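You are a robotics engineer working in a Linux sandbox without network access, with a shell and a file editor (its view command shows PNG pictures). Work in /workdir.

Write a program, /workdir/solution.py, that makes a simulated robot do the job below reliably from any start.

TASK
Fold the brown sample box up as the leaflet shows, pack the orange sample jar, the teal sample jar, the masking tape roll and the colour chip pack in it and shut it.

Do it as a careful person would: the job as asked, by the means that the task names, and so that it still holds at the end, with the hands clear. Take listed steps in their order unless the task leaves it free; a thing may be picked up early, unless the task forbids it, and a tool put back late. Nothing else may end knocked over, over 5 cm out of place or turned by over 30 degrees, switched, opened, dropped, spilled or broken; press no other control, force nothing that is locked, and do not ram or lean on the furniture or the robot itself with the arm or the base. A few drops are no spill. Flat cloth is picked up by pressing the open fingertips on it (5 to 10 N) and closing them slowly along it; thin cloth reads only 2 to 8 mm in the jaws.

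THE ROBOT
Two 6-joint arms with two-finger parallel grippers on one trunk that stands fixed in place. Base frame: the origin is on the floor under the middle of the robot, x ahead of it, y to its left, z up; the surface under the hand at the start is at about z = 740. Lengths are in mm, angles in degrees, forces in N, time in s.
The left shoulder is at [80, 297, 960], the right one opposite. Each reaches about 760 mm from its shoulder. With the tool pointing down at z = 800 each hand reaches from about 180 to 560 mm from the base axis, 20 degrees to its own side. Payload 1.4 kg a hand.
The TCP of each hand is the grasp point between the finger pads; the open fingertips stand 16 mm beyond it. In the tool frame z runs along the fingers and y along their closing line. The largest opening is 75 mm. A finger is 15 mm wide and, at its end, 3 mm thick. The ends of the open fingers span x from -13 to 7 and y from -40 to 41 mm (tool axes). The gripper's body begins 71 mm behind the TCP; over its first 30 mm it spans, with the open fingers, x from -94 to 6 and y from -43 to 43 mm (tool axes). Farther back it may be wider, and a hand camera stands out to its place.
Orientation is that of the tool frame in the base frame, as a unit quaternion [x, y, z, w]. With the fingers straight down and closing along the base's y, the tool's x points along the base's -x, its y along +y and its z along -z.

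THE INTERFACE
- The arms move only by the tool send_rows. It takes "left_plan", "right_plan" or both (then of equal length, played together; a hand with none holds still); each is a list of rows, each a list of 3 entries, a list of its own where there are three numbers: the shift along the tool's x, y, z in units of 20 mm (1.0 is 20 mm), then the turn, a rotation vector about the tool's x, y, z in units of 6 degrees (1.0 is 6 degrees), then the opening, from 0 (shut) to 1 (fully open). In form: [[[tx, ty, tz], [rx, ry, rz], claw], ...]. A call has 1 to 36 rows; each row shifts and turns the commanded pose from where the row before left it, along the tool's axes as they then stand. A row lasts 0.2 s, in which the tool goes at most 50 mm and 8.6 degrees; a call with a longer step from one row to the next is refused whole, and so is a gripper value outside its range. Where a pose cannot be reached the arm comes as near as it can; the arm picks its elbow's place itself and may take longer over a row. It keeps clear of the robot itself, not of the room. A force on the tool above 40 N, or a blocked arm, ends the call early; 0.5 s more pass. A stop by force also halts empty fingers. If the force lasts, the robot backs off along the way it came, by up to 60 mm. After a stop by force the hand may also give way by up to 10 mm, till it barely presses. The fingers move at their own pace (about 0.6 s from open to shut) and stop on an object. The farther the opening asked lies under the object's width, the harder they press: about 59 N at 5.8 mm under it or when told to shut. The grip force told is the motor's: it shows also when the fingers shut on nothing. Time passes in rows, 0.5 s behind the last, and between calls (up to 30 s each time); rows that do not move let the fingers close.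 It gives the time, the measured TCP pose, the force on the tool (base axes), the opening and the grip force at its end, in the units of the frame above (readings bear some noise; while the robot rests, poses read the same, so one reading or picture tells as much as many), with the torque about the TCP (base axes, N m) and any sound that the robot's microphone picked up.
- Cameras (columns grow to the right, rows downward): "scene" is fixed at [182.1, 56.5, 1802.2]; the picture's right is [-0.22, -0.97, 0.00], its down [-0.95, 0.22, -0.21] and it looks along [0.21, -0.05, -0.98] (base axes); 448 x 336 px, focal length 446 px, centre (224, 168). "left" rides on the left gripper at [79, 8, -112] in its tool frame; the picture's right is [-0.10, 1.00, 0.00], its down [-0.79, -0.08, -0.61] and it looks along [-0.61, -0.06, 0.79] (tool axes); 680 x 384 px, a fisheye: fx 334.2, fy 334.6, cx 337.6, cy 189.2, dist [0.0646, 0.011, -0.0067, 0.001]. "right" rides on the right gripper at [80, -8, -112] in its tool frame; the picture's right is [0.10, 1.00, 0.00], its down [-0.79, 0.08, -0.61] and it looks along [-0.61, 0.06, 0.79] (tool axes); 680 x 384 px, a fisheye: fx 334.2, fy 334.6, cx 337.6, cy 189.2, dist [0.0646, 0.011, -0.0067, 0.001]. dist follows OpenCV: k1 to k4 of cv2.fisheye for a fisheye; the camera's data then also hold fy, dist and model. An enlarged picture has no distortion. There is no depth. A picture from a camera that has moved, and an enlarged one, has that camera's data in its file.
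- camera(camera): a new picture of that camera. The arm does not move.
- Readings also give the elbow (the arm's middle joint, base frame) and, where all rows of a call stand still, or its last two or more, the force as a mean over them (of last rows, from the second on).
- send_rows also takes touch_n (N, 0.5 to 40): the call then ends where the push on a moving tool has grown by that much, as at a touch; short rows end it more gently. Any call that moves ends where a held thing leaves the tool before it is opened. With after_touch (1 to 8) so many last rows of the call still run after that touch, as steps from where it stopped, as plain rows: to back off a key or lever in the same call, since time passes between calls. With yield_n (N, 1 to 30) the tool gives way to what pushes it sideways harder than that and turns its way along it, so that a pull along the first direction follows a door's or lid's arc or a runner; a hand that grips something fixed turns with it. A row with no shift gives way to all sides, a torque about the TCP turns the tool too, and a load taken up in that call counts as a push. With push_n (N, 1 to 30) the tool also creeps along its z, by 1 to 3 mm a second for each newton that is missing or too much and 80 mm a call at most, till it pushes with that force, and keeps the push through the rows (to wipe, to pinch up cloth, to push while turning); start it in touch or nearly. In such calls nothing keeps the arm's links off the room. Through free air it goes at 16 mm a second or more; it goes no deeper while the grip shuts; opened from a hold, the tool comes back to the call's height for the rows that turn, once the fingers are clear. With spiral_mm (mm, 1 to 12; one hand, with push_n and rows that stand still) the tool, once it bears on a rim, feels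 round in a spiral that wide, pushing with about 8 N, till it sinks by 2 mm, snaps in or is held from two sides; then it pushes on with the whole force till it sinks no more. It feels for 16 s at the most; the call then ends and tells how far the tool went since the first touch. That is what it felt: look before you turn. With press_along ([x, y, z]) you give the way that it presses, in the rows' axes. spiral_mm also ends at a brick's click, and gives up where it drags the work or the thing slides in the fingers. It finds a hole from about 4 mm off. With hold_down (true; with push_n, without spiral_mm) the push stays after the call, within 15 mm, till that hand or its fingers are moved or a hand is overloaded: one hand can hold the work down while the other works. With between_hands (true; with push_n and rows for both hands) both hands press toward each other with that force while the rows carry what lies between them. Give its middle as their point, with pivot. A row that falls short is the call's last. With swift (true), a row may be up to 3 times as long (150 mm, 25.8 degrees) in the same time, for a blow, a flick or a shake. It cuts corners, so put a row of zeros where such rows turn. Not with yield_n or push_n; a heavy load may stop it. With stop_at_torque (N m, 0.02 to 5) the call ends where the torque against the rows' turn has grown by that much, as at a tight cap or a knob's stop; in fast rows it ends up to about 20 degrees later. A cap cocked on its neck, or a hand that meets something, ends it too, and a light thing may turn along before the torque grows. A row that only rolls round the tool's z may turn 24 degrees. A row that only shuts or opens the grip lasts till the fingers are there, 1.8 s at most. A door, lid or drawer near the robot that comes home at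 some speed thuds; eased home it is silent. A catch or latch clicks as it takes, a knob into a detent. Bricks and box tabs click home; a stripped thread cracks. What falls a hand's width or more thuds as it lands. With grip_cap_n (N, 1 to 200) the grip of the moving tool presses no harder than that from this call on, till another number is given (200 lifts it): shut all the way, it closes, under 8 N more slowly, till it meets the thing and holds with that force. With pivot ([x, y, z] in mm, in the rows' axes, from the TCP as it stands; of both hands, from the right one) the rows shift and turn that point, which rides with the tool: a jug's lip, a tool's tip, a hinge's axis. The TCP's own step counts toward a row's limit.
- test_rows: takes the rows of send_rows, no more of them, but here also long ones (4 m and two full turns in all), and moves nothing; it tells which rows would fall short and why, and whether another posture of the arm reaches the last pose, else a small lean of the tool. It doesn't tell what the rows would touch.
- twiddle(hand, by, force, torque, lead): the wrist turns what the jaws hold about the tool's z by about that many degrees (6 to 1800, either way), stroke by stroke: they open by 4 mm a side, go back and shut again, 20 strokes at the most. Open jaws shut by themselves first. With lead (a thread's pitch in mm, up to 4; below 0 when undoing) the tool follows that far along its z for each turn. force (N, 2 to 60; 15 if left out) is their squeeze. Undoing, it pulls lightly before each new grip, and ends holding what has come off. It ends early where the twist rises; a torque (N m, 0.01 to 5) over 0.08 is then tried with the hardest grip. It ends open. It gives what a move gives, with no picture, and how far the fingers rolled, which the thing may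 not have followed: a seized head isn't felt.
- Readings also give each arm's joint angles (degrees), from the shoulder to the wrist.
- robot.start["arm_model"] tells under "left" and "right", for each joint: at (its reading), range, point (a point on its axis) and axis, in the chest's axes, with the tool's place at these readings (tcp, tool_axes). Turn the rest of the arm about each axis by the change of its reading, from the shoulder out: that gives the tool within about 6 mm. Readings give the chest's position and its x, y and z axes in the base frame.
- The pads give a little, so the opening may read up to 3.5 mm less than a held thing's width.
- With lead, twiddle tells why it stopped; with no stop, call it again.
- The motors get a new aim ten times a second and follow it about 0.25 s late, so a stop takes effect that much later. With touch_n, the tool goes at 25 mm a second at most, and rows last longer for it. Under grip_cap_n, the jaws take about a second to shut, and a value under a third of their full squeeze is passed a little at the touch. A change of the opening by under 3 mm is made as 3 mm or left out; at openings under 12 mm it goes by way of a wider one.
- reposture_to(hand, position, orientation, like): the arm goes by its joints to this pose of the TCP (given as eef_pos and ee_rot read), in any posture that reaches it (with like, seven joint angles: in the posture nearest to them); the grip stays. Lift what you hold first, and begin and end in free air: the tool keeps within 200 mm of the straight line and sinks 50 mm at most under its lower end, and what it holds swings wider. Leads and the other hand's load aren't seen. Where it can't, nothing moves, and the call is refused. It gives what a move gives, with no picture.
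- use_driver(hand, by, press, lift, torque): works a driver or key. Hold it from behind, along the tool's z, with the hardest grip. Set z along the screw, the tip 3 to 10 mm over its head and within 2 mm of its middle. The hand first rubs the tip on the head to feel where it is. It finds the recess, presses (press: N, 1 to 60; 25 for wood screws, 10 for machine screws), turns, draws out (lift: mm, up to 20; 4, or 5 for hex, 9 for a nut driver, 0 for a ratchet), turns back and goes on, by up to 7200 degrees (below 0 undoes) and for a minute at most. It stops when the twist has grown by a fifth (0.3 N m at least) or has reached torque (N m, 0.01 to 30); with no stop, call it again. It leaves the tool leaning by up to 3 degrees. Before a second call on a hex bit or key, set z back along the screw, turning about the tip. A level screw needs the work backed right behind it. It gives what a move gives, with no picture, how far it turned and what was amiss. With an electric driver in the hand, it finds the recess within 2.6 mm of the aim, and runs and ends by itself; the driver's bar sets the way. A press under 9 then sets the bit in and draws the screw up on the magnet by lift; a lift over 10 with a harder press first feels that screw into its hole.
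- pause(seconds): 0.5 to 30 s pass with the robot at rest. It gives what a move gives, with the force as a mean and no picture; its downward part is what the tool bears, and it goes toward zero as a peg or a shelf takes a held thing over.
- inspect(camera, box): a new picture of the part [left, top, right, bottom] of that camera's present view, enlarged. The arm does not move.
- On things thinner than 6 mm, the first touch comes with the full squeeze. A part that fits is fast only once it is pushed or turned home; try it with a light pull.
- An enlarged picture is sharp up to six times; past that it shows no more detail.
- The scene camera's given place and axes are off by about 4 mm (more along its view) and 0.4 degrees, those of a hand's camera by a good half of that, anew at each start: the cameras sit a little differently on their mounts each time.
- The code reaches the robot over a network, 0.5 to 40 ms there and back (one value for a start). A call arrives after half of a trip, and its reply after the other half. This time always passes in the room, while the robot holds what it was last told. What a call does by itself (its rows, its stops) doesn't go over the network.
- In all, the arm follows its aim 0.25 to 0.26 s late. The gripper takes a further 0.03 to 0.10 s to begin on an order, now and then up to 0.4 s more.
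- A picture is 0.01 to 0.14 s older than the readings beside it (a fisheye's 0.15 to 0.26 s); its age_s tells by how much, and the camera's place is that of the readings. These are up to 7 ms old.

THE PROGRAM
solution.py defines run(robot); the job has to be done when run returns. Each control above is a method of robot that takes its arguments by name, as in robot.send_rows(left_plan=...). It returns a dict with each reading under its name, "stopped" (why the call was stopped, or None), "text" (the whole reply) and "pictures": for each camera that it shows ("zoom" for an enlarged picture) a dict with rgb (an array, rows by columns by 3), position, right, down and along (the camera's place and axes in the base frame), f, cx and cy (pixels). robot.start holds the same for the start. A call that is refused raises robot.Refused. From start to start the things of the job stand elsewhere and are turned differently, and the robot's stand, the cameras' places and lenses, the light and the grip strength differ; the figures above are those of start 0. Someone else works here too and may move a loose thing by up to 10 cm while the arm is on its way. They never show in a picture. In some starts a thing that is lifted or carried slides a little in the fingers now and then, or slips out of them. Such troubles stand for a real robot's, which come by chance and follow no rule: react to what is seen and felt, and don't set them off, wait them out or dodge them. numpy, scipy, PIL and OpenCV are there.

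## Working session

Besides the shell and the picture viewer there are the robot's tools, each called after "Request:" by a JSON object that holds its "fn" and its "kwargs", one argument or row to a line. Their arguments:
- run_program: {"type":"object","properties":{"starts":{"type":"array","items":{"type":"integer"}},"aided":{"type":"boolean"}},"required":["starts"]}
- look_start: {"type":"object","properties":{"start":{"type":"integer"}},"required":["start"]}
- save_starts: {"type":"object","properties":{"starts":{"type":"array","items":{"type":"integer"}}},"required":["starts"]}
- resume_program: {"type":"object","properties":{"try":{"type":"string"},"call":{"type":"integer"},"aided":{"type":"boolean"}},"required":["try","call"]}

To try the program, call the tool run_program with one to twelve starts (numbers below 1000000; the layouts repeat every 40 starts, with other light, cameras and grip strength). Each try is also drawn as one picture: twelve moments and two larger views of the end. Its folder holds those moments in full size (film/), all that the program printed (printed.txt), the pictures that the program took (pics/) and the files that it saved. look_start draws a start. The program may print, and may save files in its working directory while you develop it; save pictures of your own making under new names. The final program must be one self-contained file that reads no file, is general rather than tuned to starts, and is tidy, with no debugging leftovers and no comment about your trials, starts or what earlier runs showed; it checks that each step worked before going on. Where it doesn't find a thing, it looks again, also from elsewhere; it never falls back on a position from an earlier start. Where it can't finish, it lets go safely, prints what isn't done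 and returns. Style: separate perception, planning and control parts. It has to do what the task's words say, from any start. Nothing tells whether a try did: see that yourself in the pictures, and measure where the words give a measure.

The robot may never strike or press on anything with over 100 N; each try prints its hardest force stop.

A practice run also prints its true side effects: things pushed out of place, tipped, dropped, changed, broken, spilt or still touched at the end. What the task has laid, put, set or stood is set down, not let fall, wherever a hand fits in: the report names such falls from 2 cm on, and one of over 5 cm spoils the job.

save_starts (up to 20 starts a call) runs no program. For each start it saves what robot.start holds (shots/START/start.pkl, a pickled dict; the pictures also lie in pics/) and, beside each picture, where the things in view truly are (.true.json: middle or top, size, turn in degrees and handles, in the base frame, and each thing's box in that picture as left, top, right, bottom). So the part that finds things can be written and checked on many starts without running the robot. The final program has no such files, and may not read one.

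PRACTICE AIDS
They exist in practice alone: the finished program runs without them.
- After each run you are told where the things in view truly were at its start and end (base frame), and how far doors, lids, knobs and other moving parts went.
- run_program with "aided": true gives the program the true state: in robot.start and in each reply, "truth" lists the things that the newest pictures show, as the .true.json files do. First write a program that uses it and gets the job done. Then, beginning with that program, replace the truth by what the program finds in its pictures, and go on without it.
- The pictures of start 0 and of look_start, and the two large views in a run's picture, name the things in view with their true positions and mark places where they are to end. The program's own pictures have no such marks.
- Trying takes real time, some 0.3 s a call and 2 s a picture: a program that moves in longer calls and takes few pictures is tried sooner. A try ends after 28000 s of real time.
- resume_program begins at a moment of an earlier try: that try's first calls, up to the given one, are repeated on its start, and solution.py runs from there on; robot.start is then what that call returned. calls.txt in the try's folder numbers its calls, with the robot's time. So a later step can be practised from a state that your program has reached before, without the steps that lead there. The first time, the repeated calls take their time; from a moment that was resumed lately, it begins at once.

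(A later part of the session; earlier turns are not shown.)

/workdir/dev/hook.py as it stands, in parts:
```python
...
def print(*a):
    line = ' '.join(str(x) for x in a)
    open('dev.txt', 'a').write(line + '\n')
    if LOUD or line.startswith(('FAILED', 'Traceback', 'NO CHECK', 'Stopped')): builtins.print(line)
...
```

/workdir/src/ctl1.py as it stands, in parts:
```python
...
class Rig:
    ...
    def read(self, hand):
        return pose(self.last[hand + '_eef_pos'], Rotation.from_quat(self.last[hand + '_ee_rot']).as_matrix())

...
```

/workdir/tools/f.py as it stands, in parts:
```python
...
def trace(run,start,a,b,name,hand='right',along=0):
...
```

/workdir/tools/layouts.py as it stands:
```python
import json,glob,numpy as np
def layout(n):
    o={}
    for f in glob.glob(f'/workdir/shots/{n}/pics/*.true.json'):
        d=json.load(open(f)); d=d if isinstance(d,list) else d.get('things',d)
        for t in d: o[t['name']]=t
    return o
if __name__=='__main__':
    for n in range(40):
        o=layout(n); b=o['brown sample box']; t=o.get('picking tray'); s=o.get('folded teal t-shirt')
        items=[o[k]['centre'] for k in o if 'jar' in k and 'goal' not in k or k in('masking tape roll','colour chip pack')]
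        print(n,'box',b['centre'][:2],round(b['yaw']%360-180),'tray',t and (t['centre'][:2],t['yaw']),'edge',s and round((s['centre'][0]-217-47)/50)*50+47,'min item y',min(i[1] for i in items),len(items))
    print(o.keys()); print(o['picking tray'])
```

```bash
cd /workdir && for d in runs/110_start*; do echo "== $d"; sed -n '/next raise_back/,/next pack/p' $d/dev.txt | grep -E "hold|push_lid|rock|back [0-9]+/[0-9]+ lid.*flap|STOPPED|carry" | cut -c1-110; sed -n '/next pack/,$p' $d/dev.txt | grep -E -A1 "rock" | cut -c1-110;  sed -n '/next shut/,$p' $d/dev.txt | grep -E "dips|lower_lid|press_lid|spread" | cut -c1-60 | tr '\n' ';'; echo; done
```

```text
== runs/110_start401
401-414 carry [ 430. -280.  -25.] room 23 cost 0 al 0.97/133 [-1.3 -0.7 -1.  -0.3] 
421-430 hold room 14 cost 0 al 0.97/312 [-0.9 -1.1 -1.1 -0.2] 
433-437 push_lid room 11 cost 2 al 0.80/166 [-3.  -1.  -4.8 -0.1] 
451  see 0.98   [ 434. -290.  -25.] err [-18.  -6.  -1.] back 38/37 lid -1/-1 flap 1/1
452-467 rock room 34 cost 0 al 0.95/126 [-3.9 -0.4 -1.5 -0.6] 
598-614 stand far wing 149 room 8 cost 0 al 0.98/86 [ 0.2 -3.5 -0.8 -0.1] STOPPED
621-634 rock room 33 cost 0 al 0.98/128 [-4.   2.4 -1.4 -0.1] 
637-648 carry [ 440. -260.  -15.] room 36 cost 0 al 0.92/132 [ 1.2  0.4 -1.2 -0.3] 
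757-770 rock room 39 cost 0 al 0.82/128 [-1.4  4.1  0.6 -0.1] 
773  see 0.96   [ 443. -265.  -16.] err [-19.  -5.  -1.] back 33/34 lid -1/-1
914-920 lower_lid room 11 cost 0 al 0.91/120 [-4.2 -3.2 -2. ;948 dips 4 lag -3.5;960-968 press_lid room 25 cost 0 al 0.98/105 [-1.3 -0.7  0.8;
== runs/110_start405
439-451 carry [ 480. -220.  -20.] room 44 cost 0 al 0.88/136 [ 0.7  2.3 -0.9 -0.4] 
458-468 hold room 39 cost 0 al 0.97/308 [-3.1 -2.6 -3.2 -0.1] 
471-475 push_lid room 12 cost 0 al 0.86/174 [-4.1 -1.2 -6.3  0.2] 
489  see 0.96   [ 483. -228.  -20.] err [-10.  -9.  -1.] back 40/39 lid 1/2 flap 1/1
490-504 rock room 23 cost 0 al 0.88/130 [-2.1  1.3 -1.9 -0.4] 
544-557 carry [ 530. -110.  -20.] room 48 cost 0 al 0.72/130 [-0.1  1.4  0.7 -0.5] 
595-611 carry [ 520. -130.  -25.] room 49 cost 0 al 0.84/127 [ 1.7  1.2  0.3 -0.5] 
674-686 rock room 28 cost 3 al 0.76/131 [-0.9  5.3  0.9 -0.3] 
689  see 0.84   [ 523. -136.  -26.] err [ -7. -10.  -1.] back 33/34 lid 2/-0
831-837 lower_lid room 28 cost 0 al 0.70/118 [-3.1 -1.9 -1.9;863 dips 3 lag -3.2;
== runs/110_start409
459-470 carry [ 500. -220.  -20.] room 39 cost 0 al 0.93/136 [-1.4 -1.2 -1.3 -0.5] 
477-487 hold room 25 cost 0 al 0.97/309 [-0.8 -0.6 -0.7 -0. ] 
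490-494 push_lid room 11 cost 0 al 0.88/180 [-1.9  1.6 -4.5  0. ] 
508  see 0.95   [ 500. -227.  -20.] err [-8. -2.  1.] back 39/39 lid 3/3 flap 1/1
509-522 rock room 18 cost 0 al 0.92/131 [ 0.7 -0.4 -0.1 -0.4] 
525-541 carry [ 500. -220.  -20.] room 46 cost 0 al 0.86/134 [ 0.5 -1.7 -0.9 -0.1] 
599-613 carry [ 520. -190.  -30.] room 47 cost 0 al 0.86/132 [ 0.6  2.3 -0.2 -0.1] 
726-740 rock room 26 cost 3 al 0.82/133 [-0.1  3.  -0.   0. ] 
743  see 0.88   [ 535. -180.  -31.] err [-6. -2.  0.] back 33/34 lid 2/1
896-902 lower_lid room 14 cost 0 al 0.84/126 [-4.7 -1.9 -2.8;924 dips 1 lag -2.4;
== runs/110_start412
442-452 carry [ 510. -220.  -20.] room 37 cost 0 al 0.93/135 [-1.2 -0.7 -0.9 -0.5] 
459-467 hold room 20 cost 0 al 0.97/309 [ 0.9  0.6 -1.6  0.1] 
470-474 push_lid room 11 cost 0 al 0.81/186 [-0.1  3.7 -2.   0.2] 
488  see 0.97   [ 513. -226.  -20.] err [-4. -1.  0.] back 39/38 lid 3/3 flap 1/1
489-504 rock room 16 cost 0 al 0.92/129 [-0.1 -1.8 -0.9 -0.3] 
547-559 carry [530. -80. -20.] room 43 cost 0 al 0.88/131 [-0.9  2.5  0.1 -0.2] 
651-664 rock room 15 cost 3 al 0.88/133 [ 0.8  2.8  0.3 -0.1] 
668  see 0.87   [533. -73. -21.] err [-3. -2. -0.] back 34/34 lid 1/1
816-822 lower_lid room 25 cost 0 al 0.83/124 [-2.7  1.4 -0.9;848 dips 3 lag -2.6;
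== runs/110_start414
517-528 carry [ 500. -140.  -10.] room 35 cost 0 al 0.88/136 [-2.6 -0.8 -1.2 -0.5] 
535-545 hold room 44 cost 0 al 0.92/311 [-1.3  0.7 -1.8  0. ] 
548-552 push_lid room 10 cost 0 al 0.86/182 [-2.7  2.  -5.1  0.1] 
566  see 0.91   [ 502. -143.  -10.] err [ 3. -0. -0.] back 39/39 lid 4/4 flap 2/1
567-582 rock room 11 cost 0 al 0.89/132 [-0.5  1.1  1.   0.2] 
585-595 carry [ 500. -140.  -25.] room 43 cost 0 al 0.90/132 [-0.6 -1.1 -0.8 -0.4] 
637-653 crease near wing (24, 6.5) room 12 cost 0 al 0.87/113 [-2.1 -3.7 -0.8 -0.3] STOPPED
680-693 carry [490. -90. -30.] room 46 cost 0 al 0.87/134 [-0.1 -1.5 -0.8 -0.6] 
754-767 rock room 21 cost 3 al 0.88/133 [ 0.6  3.6  0.2 -0.3] 
770  see 0.97   [493. -94. -31.] err [ 4. -2. -0.] back 33/34 lid 3/2
910-916 lower_lid room 12 cost 0 al 0.81/115 [-3.5  1.4 -2.2;940 dips 2 lag -1.1;
== runs/110_start416
452-464 carry [ 420. -190.  -10.] room 44 cost 0 al 0.93/133 [-2.2  1.7 -0.1 -0.3] 
471-479 hold room 14 cost 0 al 0.96/309 [-0.3  0.9 -0.5 -0.2] 
482-486 push_lid room 11 cost 2 al 0.86/167 [-1.8  0.3 -3.8 -0.5] 
500  see 0.94   [ 421. -192.  -10.] err [-17.  -0.  -0.] back 39/38 lid -1/-1 flap 1/1
501-515 rock room 32 cost 0 al 0.96/132 [-2.5 -0.3 -0.7 -0.4] 
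646-658 rock room 34 cost 0 al 0.85/132 [-1.2  3.1  0.9 -0.2] 
661  see 0.93   [ 423. -209.  -15.] err [-18.  -3.  -0.] back 34/34 lid -1/-1
801-807 lower_lid room 18 cost 0 al 0.75/116 [-4.5  0.8 -1.2;832 dips 1 lag 0.7;
== runs/110_start420
378-389 carry [ 400. -240.  -20.] room 36 cost 0 al 0.93/128 [-2.5 -1.7 -1.2 -0.5] 
396-404 hold room 18 cost 0 al 0.97/314 [-0.3  1.5 -1.9 -0. ] 
407-411 push_lid room 6 cost 2 al 0.78/165 [-0.2 -3.8 -2.5 -0.4] 
425  see 0.97   [ 402. -248.  -20.] err [-6. -2. -0.] back 39/38 lid -1/-1 flap 1/1
426-437 rock room 31 cost 0 al 0.93/125 [-3.2  1.1 -0.9 -0.4] 
456-470 carry [ 400. -340.  -20.] room 16 cost 0 al 0.94/179 [ 1.6 -4.3 -0.1 -0.2] 
494-508 carry [ 380. -340.  -15.] room 14 cost 0 al 0.97/175 [ 1.2 -3.1  1.3 -0.7] 
567-579 carry [ 380. -340.  -15.] room 24 cost 0 al 0.88/126 [-1.4  0.4  0.  -0.2] 
616-629 rock room 13 cost 0 al 0.97/175 [ 1.4  1.9  1.1 -0.2] 
632  see 0.92   [ 388. -346.  -17.] err [-5. -3. -1.] back 33/34 lid -1/-1
769-775 lower_lid room 8 cost 2 al 0.89/106 [-0.9 -3.8  1.5 ;803 dips 4 lag -5.5;
== runs/110_start424
529-541 carry [ 530. -170.  -15.] room 28 cost 0 al 0.91/130 [-0.8  2.6 -0.5 -0.3] 
548-558 hold room 57 cost 0 al 0.97/311 [-0.4  0.7 -1.4  0. ] 
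561-565 push_lid room 11 cost 0 al 0.85/198 [-0.2 -1.2 -3.1 -0.3] 
579  see 0.92   [ 531. -178.  -16.] err [20. -0. -0.] back 38/38 lid 2/2 flap 2/1
580-593 rock room 24 cost 3 al 0.95/132 [-2.5  4.7  0.1  0.2] 
596-610 carry [ 520. -110.  -20.] room 37 cost 0 al 0.95/130 [-2.2  1.5 -0.  -0. ] 
652-665 carry [ 530. -110.  -25.] room 40 cost 0 al 0.91/151 [1.2 2.9 1.4 0. ] 
703-715 carry [ 520. -130.  -30.] room 41 cost 0 al 0.95/133 [ 0.2  0.7  0.5 -0.2] 
773-788 rock room 16 cost 3 al 0.94/135 [-0.9  4.3  0.7 -0.2] 
791  see 0.88   [ 522. -130.  -32.] err [20.  1. -0.] back 33/33 lid 0/0
985-991 lower_lid room 13 cost 0 al 0.87/125 [-3.1 -2.3 -1.9;1015 dips 2 lag -2.9;
== runs/110_start427
429-442 carry [ 490. -250.  -25.] room 39 cost 0 al 0.93/138 [-1.9 -2.2 -1.6 -0.5] 
449-458 hold room 11 cost 2 al 0.97/306 [-2.2 -3.   0.4 -0.3] 
461-465 push_lid room 11 cost 0 al 0.80/177 [-3.  -0.  -4.4 -0.1] 
479  see 0.98   [ 491. -258.  -25.] err [-8.  3.  1.] back 39/38 lid -1/-1 flap 1/1
480-492 rock room 19 cost 0 al 0.95/133 [-0.4  2.   0.2 -0.1] 
495-509 crease far wing (24, 6.5) room 25 cost 0 al 0.94/105 [ 0.8 -6.5  0.1 -0.2] STOPPED
513-528 crease far wing (26, 7) room 28 cost 0 al 0.97/110 [ 1.5 -5.4  0.2 -0.2] STOPPED
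557-569 carry [ 490. -190.  -25.] room 48 cost 0 al 0.94/133 [ 1.3 -0.4 -0.6 -0.7] 
664-676 rock room 17 cost 0 al 0.86/131 [-0.3  2.8 -0.9 -0.3] 
679  see 0.87   [ 487. -201.  -27.] err [-8.  4.  0.] back 32/33 lid -0/-1
820-826 lower_lid room 15 cost 0 al 0.72/127 [-0.4  1.9 -0.4;850 dips 2 lag -1.9;
== runs/110_start431
441-454 carry [ 450. -250.  -20.] room 39 cost 0 al 0.97/135 [-1.1 -1.3 -0.6 -0.3] 
461-471 hold room 30 cost 0 al 0.95/316 [ 0.3  3.  -0.8  0.1] 
474-478 push_lid room 13 cost 2 al 0.85/173 [-1.9 -0.9 -3.7 -0.4] 
492  see 0.94   [ 454. -256.  -21.] err [ 0. -4. -1.] back 38/38 lid 1/1 flap 1/1
493-508 rock room 27 cost 0 al 0.95/131 [-1.8  1.  -0.6 -0.3] 
562-576 carry [ 460. -260.  -15.] room 17 cost 0 al 0.97/179 [ 1.3 -2.4  0.4 -0.2] 
600-614 carry [ 450. -160.  -25.] room 44 cost 0 al 0.88/132 [-0.5 -1.1 -0.6 -0. ] 
674-687 rock room 16 cost 0 al 0.95/131 [-0.9  3.  -0.1 -0.1] 
690  see 0.96   [ 458. -158.  -27.] err [ 3. -1. -1.] back 32/33 lid 0/-0
828-834 lower_lid room 18 cost 0 al 0.85/118 [-3.5 -2.  -0.8;862 dips 4 lag 2.7;
== runs/110_start435
472-484 carry [ 490. -250.  -25.] room 41 cost 0 al 0.88/135 [-3.4  1.  -0.  -0.2] 
491-499 hold room 4 cost 2 al 0.97/304 [-1.5 -3.9  0.2 -0.2] 
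502-506 push_lid room 12 cost 0 al 0.87/158 [-3.6  1.1 -2.8  0.1] 
520  see 0.98   [ 490. -253.  -25.] err [-10.  17.   3.] back 38/38 lid -1/-1 flap 1/1
521-535 rock room 19 cost 0 al 0.94/127 [-0.4 -1.1 -0.9 -0.3] 
608-621 carry [ 480. -150.  -30.] room 48 cost 0 al 0.80/131 [-4.3  2.  -0.7 -0.2] 
680-693 rock room 11 cost 1 al 0.86/157 [-2.1  0.7  0.3 -0. ] 
696  see 0.95   [ 484. -146.  -32.] err [-11.  14.   2.] back 33/34 lid -0/-1
896-902 lower_lid room 14 cost 0 al 0.92/114 [-3.9 -0.2 -1. ;928 dips 3 lag 2.3;
== runs/110_start439
444-456 carry [ 520. -220.  -20.] room 35 cost 0 al 0.93/132 [ 0.2  1.3 -0.5 -0.2] 
463-473 hold room 18 cost 2 al 0.98/301 [-1.4 -2.8  0.7 -0.3] 
476-480 push_lid room 12 cost 0 al 0.90/162 [-2.8  0.4 -4.4 -0.1] 
494  see 0.96   [ 522. -221.  -20.] err [ 5. -6.  0.] back 39/39 lid 2/2 flap 2/1
495-508 rock room 11 cost 0 al 0.95/128 [-0.2  2.2 -0.1  0.1] 
511-523 carry [ 510. -190.  -30.] room 42 cost 0 al 0.87/125 [ 0.3 -0.5 -1.  -0.1] 
582-594 carry [500. -90. -30.] room 46 cost 0 al 0.80/129 [ 1.7 -1.7 -0.3 -0.3] 
671-683 rock room 19 cost 3 al 0.93/130 [ 0.8  3.4  0.4 -0.3] 
686  see 0.96   [503. -96. -31.] err [ 8. -3. -0.] back 32/33 lid 1/0
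832-838 lower_lid room 12 cost 0 al 0.75/112 [-2.9  0.1 -1.1;860 dips 1 lag -3.0;869-877 press_lid room 17 cost 0 al 0.98/110 [-0.7  0.3 -0. ;
```

```bash
cd /workdir && sed -n '/^452-467/,/next fold_flap/p' runs/110_start401/dev.txt | cut -c1-130; grep "^table" runs/110_start401/dev.txt; echo; sed -n '/^773-788/,/next shut/p' runs/110_start424/dev.txt | grep -v " did \| thing " | cut -c1-130; python3 - <<'E'
exec(open('/workdir/tools/f.py').read())
trace(110,427,517,529,'far wing',along=-238)
E
```

```text
452-467 rock room 34 cost 0 al 0.95/126 [-3.9 -0.4 -1.5 -0.6] 
470  see 0.92  R [ 431. -290.  -26.] err [-10.  12.  -1.] back 38/38 lid -1/-1
470-484 crease far wing (24, 6.5) room 26 cost 0 al 0.97/104 [-0.7 -4.3 -0.1  0.1] 
488  see 0.94  R [ 429. -289.  -26.] err [-10.  11.  -1.] fw 0/0 back 37/37 lid 0/-0
491  see+ 0.93  R [ 427. -292.  -26.] err [-12.   8.  -1.] fw 1/0 back 37/37 lid 0/-0
491-503 crease far wing (26, 7) room 25 cost 0 al 0.97/118 [-0.9  1.2 -0.6  0. ] 
506  see 0.93  R [ 416. -283.  -25.] err [-11.  12.  -1.] fw 4/4 back 36/36 lid 0/-0
509  see+ 0.95  R [ 414. -285.  -25.] err [-13.  10.  -1.] fw 7/4 back 35/36 lid 1/-0
509-522 crease far wing (21, 7) room 25 cost 0 al 0.98/110 [ 0.3 -2.  -0.4  0.2] 
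525  see 0.94  R [ 410. -280.  -25.] err [-12.  11.  -1.] fw 4/4 back 35/35 lid -0/-0
528  see+ 0.93  R [ 408. -282.  -25.] err [-14.   9.  -1.] fw 7/4 back 35/35 lid 1/-0
528-540 crease far wing (24, 4) room 25 cost 0 al 0.97/112 [ 0.4 -0.7 -0.5  0.4] 
543  see 0.94  R [ 408. -278.  -25.] err [-12.  11.  -1.] fw 5/5 back 35/35 lid -0/-0
546  see+ 0.95  R [ 405. -281.  -25.] err [-15.   8.  -1.] fw 8/5 back 34/35 lid 1/-0
546-558 crease far wing (24, 6.5) room 24 cost 0 al 0.98/105 [ 0.7 -1.2 -0.3  0.3] 
561  see 0.93  R [ 405. -280.  -24.] err [-12.  10.  -1.] fw 5/5 back 34/34 lid 0/-0
564  see+ 0.96  R [ 403. -282.  -24.] err [-14.   8.  -1.] fw 7/5 back 33/34 lid 1/-0
564-576 crease far wing (26, 7) room 19 cost 0 al 0.98/112 [ 0.5 -1.2 -0.4  0.3] 
579  see 0.94  R [ 407. -279.  -25.] err [-12.  10.  -1.] fw 7/7 back 34/34 lid -0/-0
582  see+ 0.95  R [ 404. -281.  -25.] err [-15.   8.  -1.] fw 10/7 back 33/34 lid 1/-0
582-594 crease far wing (21, 7) room 25 cost 0 al 0.98/107 [ 1.3 -1.6 -0.5  0.2] 
598  see 0.93  R [ 407. -278.  -25.] err [-12.  10.  -1.] fw 28/27 back 33/34 lid -0/-0
   !! 611 right hand out of reach, approached as far as the arm can: row 9 (row 9: the arm would meet the robot's body; short by 3
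598-614 stand far wing 149 room 8 cost 0 al 0.98/86 [ 0.2 -3.5 -0.8 -0.1] STOPPED
618  see 0.89   [ 405. -262.  -32.] err [-20.  -4.  -1.] fw 75/73 back 32/32 lid -0/-2
621  see+ 0.92   [ 405. -265.  -32.] err [-20.  -7.  -1.] fw 76/73 back 32/32 lid -2/-2
621-634 rock room 33 cost 0 al 0.98/128 [-4.   2.4 -1.4 -0.1] 
637  see 0.95  R [ 398. -264.  -33.] err [-13.  10.  -1.] back 33/34 lid -1/-2
637-648 carry [ 440. -260.  -15.] room 36 cost 0 al 0.92/132 [ 1.2  0.4 -1.2 -0.3] 
651  see 0.96  R [ 441. -265.  -15.] err [-15.   6.  -1.] near 88/89 far 91/89 back 32/34 lid -0/-2
651-663 overfold far wing 149 room 14 cost 2 al 0.97/107 [ 0.5 -0.4  0.1  0.4] 
666  see 0.89  R [ 442. -265.  -15.] err [-14.   7.  -1.] fw 93/93 back 32/34 lid 0/-0
== CK 667 t 1367 next fold_wings real 1841
667-679 crease near wing (24, 6.5) room 15 cost 0 al 0.90/110 [-3.5  0.9  1.1  0.2] 
682  see 0.94  R [ 443. -260.  -15.] err [-15.  11.  -1.] nw 21/22 back 34/34 lid -1/-0
682-698 stand near wing 149 room 16 cost 7 al 0.95/120 [-0.  -4.6  1.1 -0. ] 
701  see 0.96  R [ 436. -258.  -15.] err [-14.  10.  -0.] nw 67/70 back 33/33 lid -1/-1
701-713 overfold near wing 149 room 12 cost 2 al 0.96/122 [-1.4 -4.8  0.1 -0.1] 
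716  see 0.93  R [ 434. -260.  -15.] err [-16.   9.  -0.] nw 90/92 back 33/33 lid -1/-0
== CK 717 t 1489 next fold_wings real 1976
== CK 718 t 1490 next fold_flap real 1977
table edge 175.0 right -745.0 tray [374.8  35.7] [185.  218.2] [388.0, 37.0, 747.0]
table edge 175.0 right -745.0 tray [375.3  36.1] [187.2 215.1] [388.0, 37.0, 747.0]

773-788 rock room 16 cost 3 al 0.94/135 [-0.9  4.3  0.7 -0.2] 
791  see 0.88   [ 522. -130.  -32.] err [20.  1. -0.] back 33/33 lid 0/0
796-807 carry [ 430. -100.  -10.] room 19 cost 0 al 0.92/131 [-1.   4.2  1.1  0.1] 
810  see 0.90   [ 432. -102.  -11.] err [20.  1. -0.] near 88/89 far 91/89
820-830 place left 26 room 13 cost 2 al 0.88/158 [-20.1  -0.5  -0.8   1.3] 
833-844 carry [ 430. -100.  -10.] room 35 cost 0 al 0.97/97 [17.9  1.5  2.6 -0.7] 
847  see 0.91   [ 446. -104.  -11.] err [19.  1. -0.] near 88/89 far 92/89
847-859 carry [ 430. -100.  -10.] room 33 cost 0 al 0.90/130 [-1.   3.8  1.4  0.3] 
862  see 0.93   [ 429. -100.  -10.] err [20.  1. -0.] near 88/89 far 91/89
876-885 place right -10 room 17 cost 9 al 0.86/166 [-1.4 -0.3  1.  -0.1] 
899-909 place left 32 room 19 cost 6 al 0.90/88 [-16.7   0.4  -0.9   0.6] 
912-924 carry [ 430. -100.  -10.] room 35 cost 0 al 0.96/97 [16.3  1.2  2.6 -0.1] 
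927  see 0.91   [ 443. -104.  -11.] err [20.  1.  0.] near 89/89 far 91/89
936-945 place left 38 room 44 cost 5 al 0.87/150 [-19.8  -0.7  -1.4   0.9] 
954  see 0.91   [ 441. -103.  -10.] err [18.  2.  1.] 
== CK 957 t 1953 next shut real 2402
518 send_  a   9.4 z   4.9 k -2.8 roll  -2.6 yaw  0.3 | a   8.8 z   3.5 k  0.0 roll  -2.6 yaw  0.0 | w 59.6 g  0.0 F n   1 k  -1 z   2 
519 send_  a   8.4 z   3.8 k  0.1 roll  -2.3 yaw  0.1 | a   8.8 z   3.5 k  0.0 roll  -2.6 yaw  0.0 | w 59.6 g  0.1 F n   4 k   0 z   2 
520 send_  a  10.0 z  -1.3 k -1.6 roll  -2.8 yaw  0.1 | a   8.8 z   0.5 k  0.0 roll  -2.6 yaw  0.0 | w 59.6 g  0.1 F n   1 k  -0 z  17 
521 send_  a  12.1 z  -2.1 k -1.8 roll  -3.3 yaw -0.1 | a   7.7 z   0.9 k  0.0 roll  -2.6 yaw  0.0 | w 59.6 g  0.1 F n   0 k   0 z  20 
522 send_  a   3.5 z  -2.4 k -1.9 roll  -3.2 yaw -0.4 | a  -0.5 z   0.5 k  0.0 roll  -2.6 yaw  0.0 | w 43.2 g 13.8 F n  -2 k   1 z  20 
523 send_  a  10.7 z  -7.6 k  0.2 roll  40.4 yaw -0.9 | a  -4.5 z   2.3 k  0.0 roll  41.2 yaw -0.2 | w 36.8 g 15.7 F n   5 k   1 z  33 
524 pause  a  10.6 z  -7.5 k  0.7 roll  41.2 yaw -0.9 | a  -4.5 z   2.3 k  0.0 roll  41.2 yaw -0.2 | w 36.8 g 16.0 F n   4 k   0 z  35 
525 send_  a   1.3 z   4.7 k -2.3 roll  43.8 yaw -1.0 | a  -8.9 z  50.5 k  0.3 roll   0.2 yaw -0.0 | w 42.8 g  0.1 F n  -0 k  -1 z   2 STOP
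526 send_  a   1.8 z   3.2 k -1.8 roll  46.6 yaw -0.9 | a  12.7 z  -6.2 k -2.6 roll  43.8 yaw -1.0 | w 74.4 g  0.0 F n   2 k  -0 z   6 
527 send_  a   1.7 z   3.5 k -2.1 roll  45.4 yaw -0.9 | a   8.3 z  -2.1 k -2.5 roll  43.8 yaw -1.0 | w 62.4 g  0.0 F n  -0 k  -0 z   3 
528 send_  a  41.0 z  45.7 k  2.1 roll  42.0 yaw -1.6 | a  36.0 z  56.8 k -1.7 roll  43.8 yaw -1.0 | w 62.4 g  0.1 F n  -3 k   1 z  -2 
529 repos  a  44.6 z  43.4 k  3.1 roll  41.2 yaw -1.4 | a  36.0 z  56.8 k -1.7 roll  43.8 yaw -1.0 | w 62.4 g  0.1 F n   0 k   1 z  -1 
```

```bash
cd /workdir && sed -n '/^def plan_crease/,/^def plan_ear/p' fin/e_planning.py; sed -n '/^class Rig/,$p' fin/d_control.py
```

```text
def plan_crease(box, name, forces=PINCHES[0]):
    """Gives a flat panel its first bend, with given forces downward and inward."""
    for (cut, cost), roll in itertools.product(sections(box, name), (41, 35)):
        width, moves = pinch(cut, box.angles[name], roll, *forces, 350)
        moves[-1].wait = 4
        moves.append(Move(Step(cut.stand(-2.5, 0.7 * roll, width + 16), width + 16, -5 * Z, cut.spot(-2.5), dwell=2),
                          cut.stand(5.5, 0.5 * roll, width + 24, 12), Step(cut.stand(7, 0, OPEN, 50), OPEN), turn=4))
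        yield Plan('right', box, moves, branch(name) + lineage(name)[1:2], cost + (41 - roll), {name: rest_angle(roll + 2)})


def sprung_back(box, name, held):
    """The angles after a panel was held over; far over, a side's ears are bent back by the blank."""
    return {name: rest_angle(held) - 2, **{ear: min(box.angles[ear], 135 - held) for ear in branch(name) if ear in EARS}}


def plan_stand(box, name, held):
    """Closes a pinch on a bent panel into a clamp, and holds it over toward an angle."""
    angle, moment = box.angles[name], 300
    for (cut, cost), last in itertools.product(sections(box, name), {held - 90, min(held - 90, 42), min(held - 90, 28)}):
        roll = min(25, last)
        width, moves = pinch(cut, angle, roll, 16, 3, moment)
        depth = cut.edge(angle + 2.5)[1]
        steps = [Step(cut.stand(-2.5, roll, width + 2), width, -4 * Z, cut.spot(-2.5), cut.k * moment)]
        for w in (35, 22, 12, 3):
            turned = roll + bearing(w, depth) + np.degrees(np.arcsin(CARD / np.hypot(w, depth)))
            radius = cut.length - np.sqrt(w * w + depth * depth - CARD ** 2)
            steps.append(Step(cut.hand(cut.on_panel(turned, radius, CARD / 2), roll, w), 0, -3 * Z, cut.c, cut.k * moment))
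        steps[-1].dwell = 3
        clamp = lambda r, out=0: cut.hand(cut.on_panel(90 + r, radius + out), r, 0)
        rest = max(rest_angle(90 + last) - 90, -8)
        moves += [Move(*steps, stride=30),
                  Move(*(Step(clamp(r), 0, -4 * Z, cut.c, cut.k * moment) for r in np.linspace(roll, last, 4)[1:]), wait=10),
                  Move(*(Step(clamp(r), 0, -2 * Z, cut.c) for r in np.linspace(last, rest, 5)[1:]), jaws=50),
                  Move(clamp(rest, 45))]
        short = held - 90 - last
        yield Plan('right', box, moves, branch(name) + lineage(name)[1:2], cost + 4 * (short > 0) + short / 10, sprung_back(box, name, 90 + last))


def plan_overfold(box, name, held):
    """One fingertip pins the parent while the other pushes the standing panel over toward it."""
    press = 24
    for (cut, cost), roll in itertools.product(sections(box, name), (41, 36, 30)):
        a = min(58, cut.length + 8, 70 - cut.edge(box.angles[name])[0])
        pin, radius = cut.spot(a), a * sin(roll) / sin(135 - roll)

        def touch(angle):
            d = cut.on_panel(angle, radius, 1) - pin
            return bearing(-d @ cut.n, d[2]), np.linalg.norm(d)

        def rolled(w):
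            """No farther than keeps the outer fingertip on the panel."""
            return min(roll, np.degrees(np.arccos((a * a + w * w - (cut.length - 7) ** 2) / (2 * a * w))))

        last = touch(135)[1] - 3
        moves = [
            Move(Step(cut.stand(a, 3, OPEN, cut.length + 8), OPEN)),
            Move(cut.stand(a, 3, OPEN, 3), stride=15, settle=1.5),
            Move(Step(cut.stand(a, 3, OPEN), None, -press * Z, pin), lead=0),
            Move(*(Step(cut.stand(a, r, OPEN), None, -press * Z + 7 * r / roll * cut.n, pin, cut.k * 4 * r)
                   for r in np.linspace(3, rolled(OPEN), 4)[1:]), turn=4, lead=0.7),
            Move(*(Step(cut.stand(a, rolled(w), w - 2), w, -press * Z + 9 * cut.n, pin, cut.k * 150)
                   for w in np.linspace(OPEN, last, int((OPEN - last) / 3.5) + 1)[1:]))]
        for r, w in (touch(angle) for angle in np.linspace(135, held, 3)[1:]):
            moves.append(Move(Step(cut.stand(a, r, w), w - 3, -(press + 4) * Z + 9 * cut.n, cut.spot(radius + 5), dwell=2), turn=2))
        moves[-1].wait = 10
        moves.append(Move(*(Step(cut.stand(a, r, w), w, -press * Z, pin) for r, w in ((roll, last + 4), (30, 52), (25, 62), (18, OPEN))),
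                          Step(cut.stand(a, 5, OPEN), OPEN, -10 * Z, pin), cut.stand(a, 3, OPEN, 5), cut.stand(a, 3, OPEN, 70)))
        yield Plan('right', box, moves, branch(name) + lineage(name)[1:2], cost + (41 - roll) / 2, sprung_back(box, name, held))


def plan_ear(box, name, held):
class Rig:
    """Both arms, the cameras and the microphone."""

    def __init__(self, robot):
        self.robot, self.clicks = robot, 0
        self.arms = {hand: Arm(hand, robot.start) for hand in SIDE}
        self.scene = View(robot.start['pictures']['scene'])

    def call(self, control, **arguments):
        try:
            reply = getattr(self.robot, control)(**arguments)
        except self.robot.Refused as refusal:
            for arm in self.arms.values():
                arm.goal = Step(arm.at)
            raise Stopped(f'{control} was refused: {refusal}')
        if 'left_eef_pos' in reply:
            for arm in self.arms.values():
                arm.update(reply)
        self.clicks += sum(line.count('click') for line in reply['text'].split('\n') if line.startswith('heard'))
        return reply

    def send(self, arm, aims, **options):
        """Plays aims. A stop takes both arms' aims back to where they are; a change in the grip is no reason to end."""
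        other = next(other for other in self.arms.values() if other is not arm)
        while aims:
            rows, targets, done = zip(*arm.rows(aims))
            reply = self.call('send_rows', **{arm.hand + '_plan': list(rows)}, **options)
            stopped = reply['stopped'] or ('would meet' in reply['text'] and 'it would have met the robot') or ''
            arm.adrift |= bool(stopped) or 'out of reach' in reply['text']
            eased_grip = 'held thing left' in stopped
            if arm.load and eased_grip:
                self.call('pause', seconds=2)
            dropped = arm.load and (arm.width < EMPTY or arm.grip < 2)
            if dropped or stopped and not eased_grip:
                arm.resync()
            else:
                arm.aim = arm.read if stopped else targets[-1]
            if reply['stopped']:
                self.restore(other, keep=eased_grip or f'({other.hand} hand)' not in reply['text'])
            if dropped:
                thing, arm.load = arm.load, None
                thing.fell = True
                raise Dropped(f'the {thing.name} slipped out of the fingers')
            if stopped and not eased_grip:
                raise Stopped(f'the {arm.hand} arm was stopped: {stopped}')
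            row = re.search(r'stopped in row (\d+)', reply['text'])
            aims = aims[min(done[int(row[1]) - 1 if row else -1], len(aims) - 1) if stopped else done[-1]:]

    def restore(self, arm, keep):
        """After the other arm's stop, an arm that was holding the box presses again."""
        pressing, arm.aim, arm.adrift = arm.aim, arm.read, True
        if keep and arm.goal.wrench.any():
            self.send(arm, [(blend(arm.read, pressing, 0.5), arm.jaws), (pressing, arm.jaws)])
        else:
            arm.resync()

    def settle(self, arm, within):
        """Brings an arm near to its goal, or eases it off what blocks it."""
        for _ in range(3):
            if gap(arm.at, arm.goal.T)[0] > within and not arm.blocked:
                self.send(arm, arm.correction())
        if arm.blocked:
            self.send(arm, [(blend(arm.aim, arm.read, 0.5), arm.jaws)])

    def make(self, arm, move):
        self.send(arm, arm.aims(move))
        if move.settle:
            self.settle(arm, move.settle)
        if move.gauged:
            meant = arm.goal.wrench[:3]
            arm.gain = np.clip(arm.gain * (meant @ meant) / max(-arm.force @ meant, 1), 0.9, 1.5)
        if move.jaws is not None:
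            arm.jaws, arm.load = float(move.jaws), None
            self.send(arm, [(arm.aim, arm.jaws)], grip_cap_n=move.grip)
        if move.wait:
            self.call('pause', seconds=move.wait)

    def perform(self, hand, *moves):
        for move in moves:
            try:
                self.make(self.arms[hand], move)
            except Stopped:
                if not move.jerky:
                    raise
                self.make(self.arms[hand], move)

    def anchor(self, hand):
        """In free air: gives the arm a known aim again after it fell short of one, or if it stands far off it."""
        arm = self.arms[hand]
        if arm.adrift or np.any(abs(arm.standoff) > FRICTION + 2):
            T = arm.read
            self.call('reposture_to', hand=hand, position=T[:3, 3].tolist(), like=arm.posture,
                      orientation=Rotation.from_matrix(T[:3, :3]).as_quat().tolist())
            arm.resync()
            arm.aim, arm.adrift = T, False

    def look(self, camera):
        """A view taken once the arms have come to rest, without what they hide."""
        self.call('pause', seconds=0.9)
        picture, own = self.call('camera', camera=camera)['pictures'][camera], self.arms.get(camera)
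        view = own.calibration.correct(picture, own.width) if own else View(picture, self.scene.cast)
        for arm in self.arms.values():
            if arm.load:
                view.hide(apply(arm.at, [[0, 0, 8]]), 0.65 * arm.load.length)
            if arm is not own:
                elbow, wrist = linkage(arm.hand, joints(arm.hand, arm.at))[1][2:4]
                view.hide(hand_points(arm.at, arm.width), 11)
                view.hide(np.linspace(elbow, wrist, 10), 40)
        return view
```

```bash
cd /workdir && for r in 104 106 110; do for d in runs/${r}_start*; do [ -f $d/dev.txt ] && echo -n "$(basename $d | cut -c10-): $(for p in 'far (' 'near (' 'inner' 'far wing' 'near wing' 'flap'; do grep -cF "crease $p" $d/dev.txt; done | tr -d '\n')  "; done; echo; done; python3 - <<'E'
exec(open('/workdir/tools/f.py').read())
for a,b in ((473,484),(494,503),(512,522),(567,576),(585,594)):
    trace(110,401,a,b,'far wing',along=-238); print()
E
```

```text
2020: 000000  264: 000000  
2020: 111111  304: 231111  320: 121111  322: 121211  326: 111211  334: 142111  336: 111111  338: 111111  340: 111111  345: 121121  352: 111111  355: 112111  
401: 111711  405: 111111  409: 212221  412: 111111  414: 124111  416: 121111  420: 111111  424: 211111  427: 121211  431: 221111  435: 132111  439: 121111  
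474 send_  a  15.4 z  17.8 k -1.4 roll  -3.5 yaw -0.1 | a   9.1 z  22.2 k  0.1 roll  -2.6 yaw  0.0 | w 60.0 g  0.1 F n  -3 k  -1 z  -1 
475 send_  a  10.3 z   5.1 k -0.5 roll  -2.5 yaw  0.1 | a   9.0 z   3.2 k  0.0 roll  -2.6 yaw  0.0 | w 60.0 g  0.1 F n   0 k   1 z   2 
476 send_  a  12.0 z   1.9 k -0.5 roll  -3.0 yaw -0.1 | a   9.0 z   3.2 k  0.0 roll  -2.6 yaw  0.0 | w 60.0 g  0.0 F n   6 k  -1 z   2 
477 send_  a  10.7 z   3.0 k -1.0 roll  -2.9 yaw  0.1 | a   9.0 z   3.2 k  0.0 roll  -2.6 yaw  0.0 | w 60.0 g  0.1 F n   5 k   0 z   1 
478 send_  a   4.9 z   4.9 k -0.0 roll  -1.8 yaw -0.1 | a   9.0 z   3.2 k  0.0 roll  -2.6 yaw  0.0 | w 60.0 g  0.1 F n   1 k  -1 z   0 
479 send_  a  10.4 z  -2.8 k -2.2 roll  -2.7 yaw  0.1 | a   9.0 z   0.2 k -0.0 roll  -2.6 yaw  0.0 | w 60.0 g  0.1 F n   2 k  -1 z  16 
480 send_  a  12.9 z  -4.2 k -1.3 roll  -3.2 yaw -0.2 | a   7.7 z   0.7 k -0.0 roll  -2.6 yaw  0.0 | w 60.0 g  0.1 F n  -0 k  -0 z  21 
481 send_  a   4.6 z  -4.4 k -1.6 roll  -3.3 yaw -0.3 | a  -0.3 z   0.3 k -0.0 roll  -2.6 yaw  0.0 | w 43.9 g 15.8 F n  -1 k   0 z  21 
482 send_  a  12.2 z -10.8 k  5.5 roll  40.0 yaw -1.0 | a  -6.5 z   3.8 k  0.0 roll  41.2 yaw -0.1 | w 31.9 g  0.1 F n   0 k   0 z  27 
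483 pause  a  12.0 z -10.6 k  5.7 roll  40.6 yaw -1.4 | a  -6.5 z   3.8 k  0.0 roll  41.2 yaw -0.1 | w 31.9 g  0.2 F n  -1 k  -1 z  27 
484 send_  a   3.4 z  50.1 k -0.4 roll   2.0 yaw -0.5 | a   7.1 z  50.2 k  0.1 roll   0.2 yaw -0.0 | w 74.8 g  0.0 F n   7 k  -0 z   1 

495 send_  a  12.5 z  15.5 k  1.3 roll  -3.3 yaw  0.2 | a   9.0 z  21.6 k  0.3 roll  -2.6 yaw  0.0 | w 59.8 g  0.1 F n  -4 k   1 z  -1 
496 send_  a   8.1 z   2.9 k  1.1 roll  -2.4 yaw  0.2 | a   8.9 z   1.6 k  0.0 roll  -2.6 yaw  0.0 | w 59.8 g  0.0 F n  -1 k   1 z   1 
497 send_  a   8.6 z   1.8 k  0.3 roll  -2.4 yaw  0.0 | a   8.9 z   1.6 k  0.0 roll  -2.6 yaw  0.0 | w 59.8 g  0.1 F n  -1 k   1 z   2 
498 send_  a  10.5 z  -3.6 k  0.3 roll  -2.8 yaw  0.0 | a   8.8 z  -1.4 k -0.0 roll  -2.6 yaw  0.0 | w 59.7 g  0.0 F n  -2 k   1 z  18 
499 send_  a  13.2 z  -4.4 k  1.7 roll  -3.2 yaw -0.2 | a   7.6 z  -0.9 k -0.0 roll  -2.6 yaw  0.0 | w 59.7 g  0.1 F n  -0 k   0 z  20 
500 send_  a   4.5 z  -4.6 k  1.3 roll  -3.3 yaw -0.4 | a  -0.5 z  -1.3 k -0.0 roll  -2.6 yaw  0.0 | w 43.4 g 13.2 F n  -1 k   0 z  18 
501 send_  a  14.5 z -11.5 k  6.5 roll  39.6 yaw -1.3 | a  -6.3 z   2.0 k  0.0 roll  41.2 yaw -0.4 | w 32.4 g  0.0 F n   4 k   1 z  30 
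502 pause  a  14.3 z -11.3 k  6.6 roll  40.0 yaw -1.6 | a  -6.3 z   2.0 k  0.0 roll  41.2 yaw -0.4 | w 32.4 g  0.0 F n   3 k   0 z  30 
503 send_  a   1.1 z  49.3 k -0.4 roll   2.0 yaw -0.6 | a   7.2 z  48.6 k  0.6 roll   0.2 yaw -0.0 | w 75.0 g  0.1 F n   6 k  -0 z   1 

513 send_  a  13.5 z  21.4 k -2.4 roll  -3.4 yaw  0.1 | a   9.1 z  25.6 k  0.3 roll  -2.7 yaw  0.0 | w 60.0 g  0.1 F n   6 k  -1 z   2 
514 send_  a   8.7 z   1.5 k -1.6 roll  -2.8 yaw  0.2 | a   9.1 z   1.4 k  0.0 roll  -2.7 yaw  0.0 | w 60.0 g  0.0 F n   1 k   0 z   1 
515 send_  a   7.8 z   1.0 k -1.0 roll  -2.5 yaw  0.1 | a   9.0 z   1.4 k  0.0 roll  -2.7 yaw  0.0 | w 59.8 g  0.1 F n  -2 k  -1 z   4 
516 send_  a   8.5 z   1.5 k -0.7 roll  -2.6 yaw  0.1 | a   9.1 z   1.4 k  0.0 roll  -2.7 yaw  0.0 | w 60.0 g  0.2 F n  -4 k  -1 z   2 
517 send_  a   8.7 z  -3.1 k -2.2 roll  -2.8 yaw  0.1 | a   8.9 z  -1.6 k -0.0 roll  -2.7 yaw  0.0 | w 59.7 g  0.0 F n   1 k   0 z  17 
518 send_  a  11.3 z  -4.1 k -0.6 roll  -3.2 yaw -0.2 | a   7.8 z  -1.2 k -0.0 roll  -2.7 yaw  0.0 | w 59.7 g  0.1 F n  -1 k  -0 z  19 
519 send_  a   2.8 z  -4.7 k -1.8 roll  -3.1 yaw -0.3 | a  -0.8 z  -1.6 k -0.0 roll  -2.7 yaw  0.0 | w 42.3 g 13.6 F n  -4 k   0 z  18 
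520 send_  a  11.1 z  -9.8 k  3.8 roll  39.6 yaw -1.0 | a  -6.1 z   1.5 k  0.0 roll  41.1 yaw -0.4 | w 32.5 g  0.1 F n   2 k  -2 z  24 
521 pause  a  10.9 z  -9.4 k  3.8 roll  40.4 yaw -1.4 | a  -6.1 z   1.5 k  0.0 roll  41.1 yaw -0.4 | w 32.5 g  0.1 F n   1 k  -0 z  24 
522 send_  a   1.3 z  48.4 k -0.5 roll   1.8 yaw -0.6 | a   6.8 z  48.4 k  0.6 roll   0.1 yaw -0.0 | w 74.5 g  0.0 F n   7 k  -0 z   1 

568 send_  a  13.5 z  24.2 k -1.8 roll  -3.4 yaw -0.2 | a   9.1 z  26.1 k  0.3 roll  -2.6 yaw  0.0 | w 59.8 g  0.0 F n   5 k  -1 z   1 
569 send_  a   8.3 z   2.7 k -1.4 roll  -2.5 yaw -0.1 | a   9.0 z   1.7 k  0.0 roll  -2.6 yaw  0.0 | w 59.8 g  0.0 F n  -0 k   0 z   2 
570 send_  a   8.4 z   1.4 k -0.4 roll  -2.3 yaw -0.1 | a   9.0 z   1.7 k  0.0 roll  -2.6 yaw  0.0 | w 59.8 g  0.0 F n  -0 k  -1 z   2 
571 send_  a   9.1 z  -3.5 k -3.4 roll  -2.5 yaw  0.0 | a   9.0 z  -1.3 k -0.0 roll  -2.6 yaw  0.0 | w 59.7 g  0.0 F n  -1 k  -0 z  17 
572 send_  a  13.4 z  -5.1 k -2.2 roll  -3.3 yaw -0.2 | a   7.9 z  -0.8 k -0.0 roll  -2.6 yaw  0.0 | w 59.7 g  0.1 F n  -2 k   2 z  21 
573 send_  a   3.4 z  -5.0 k -2.8 roll  -3.1 yaw -0.4 | a  -0.9 z  -1.2 k -0.0 roll  -2.6 yaw  0.0 | w 42.1 g 13.0 F n  -2 k   1 z  21 
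574 send_  a  11.4 z -11.0 k  6.0 roll  40.1 yaw -1.5 | a  -6.2 z   2.0 k  0.0 roll  41.2 yaw -0.4 | w 32.2 g  0.1 F n   0 k  -0 z  28 
575 pause  a  11.3 z -10.7 k  6.0 roll  40.7 yaw -2.0 | a  -6.2 z   2.0 k  0.0 roll  41.2 yaw -0.4 | w 32.2 g  0.1 F n  -1 k  -1 z  28 
576 send_  a   1.6 z  48.2 k -0.1 roll   1.9 yaw -0.6 | a   7.2 z  48.8 k  0.5 roll   0.2 yaw -0.0 | w 75.0 g  0.1 F n   6 k  -0 z   1 

586 send_  a   8.2 z  25.4 k -2.0 roll  -2.6 yaw  0.1 | a   8.8 z  28.0 k  0.3 roll  -2.7 yaw  0.0 | w 58.9 g  0.1 F n   4 k  -0 z   0 
587 send_  a   7.4 z   1.9 k -1.9 roll  -2.2 yaw  0.2 | a   8.7 z   1.5 k  0.0 roll  -2.7 yaw  0.0 | w 58.9 g  0.0 F n  -0 k  -1 z   3 
588 send_  a   9.0 z   0.8 k -1.2 roll  -2.6 yaw  0.1 | a   8.7 z   1.5 k  0.0 roll  -2.7 yaw  0.0 | w 58.9 g  0.3 F n   7 k  -0 z   2 
589 send_  a   8.7 z  -3.3 k -2.9 roll  -2.6 yaw  0.2 | a   8.7 z  -1.5 k -0.0 roll  -2.7 yaw  0.0 | w 58.9 g  0.1 F n   1 k   0 z  16 
590 send_  a  12.7 z  -5.2 k -2.1 roll  -3.5 yaw -0.1 | a   7.7 z  -1.1 k -0.0 roll  -2.7 yaw  0.0 | w 58.9 g  0.1 F n  -1 k   1 z  22 
591 send_  a   5.0 z  -5.5 k -2.3 roll  -3.5 yaw -0.2 | a  -0.3 z  -1.4 k -0.0 roll  -2.7 yaw  0.0 | w 42.9 g 15.4 F n  -2 k   1 z  21 
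592 send_  a  13.3 z -10.1 k  4.8 roll  40.6 yaw -0.4 | a  -2.7 z  -1.2 k -0.0 roll  41.1 yaw -0.4 | w 40.9 g 17.9 F n   3 k  -1 z  29 
593 pause  a  13.3 z -10.0 k  4.8 roll  40.6 yaw -0.4 | a  -2.7 z  -1.2 k -0.0 roll  41.1 yaw -0.4 | w 40.9 g 16.9 F n   3 k  -0 z  29 
594 send_  a   2.8 z  47.0 k -1.5 roll   1.7 yaw -0.4 | a   7.1 z  48.5 k  0.6 roll   0.1 yaw -0.0 | w 75.0 g  0.0 F n   6 k  -0 z   1 
```

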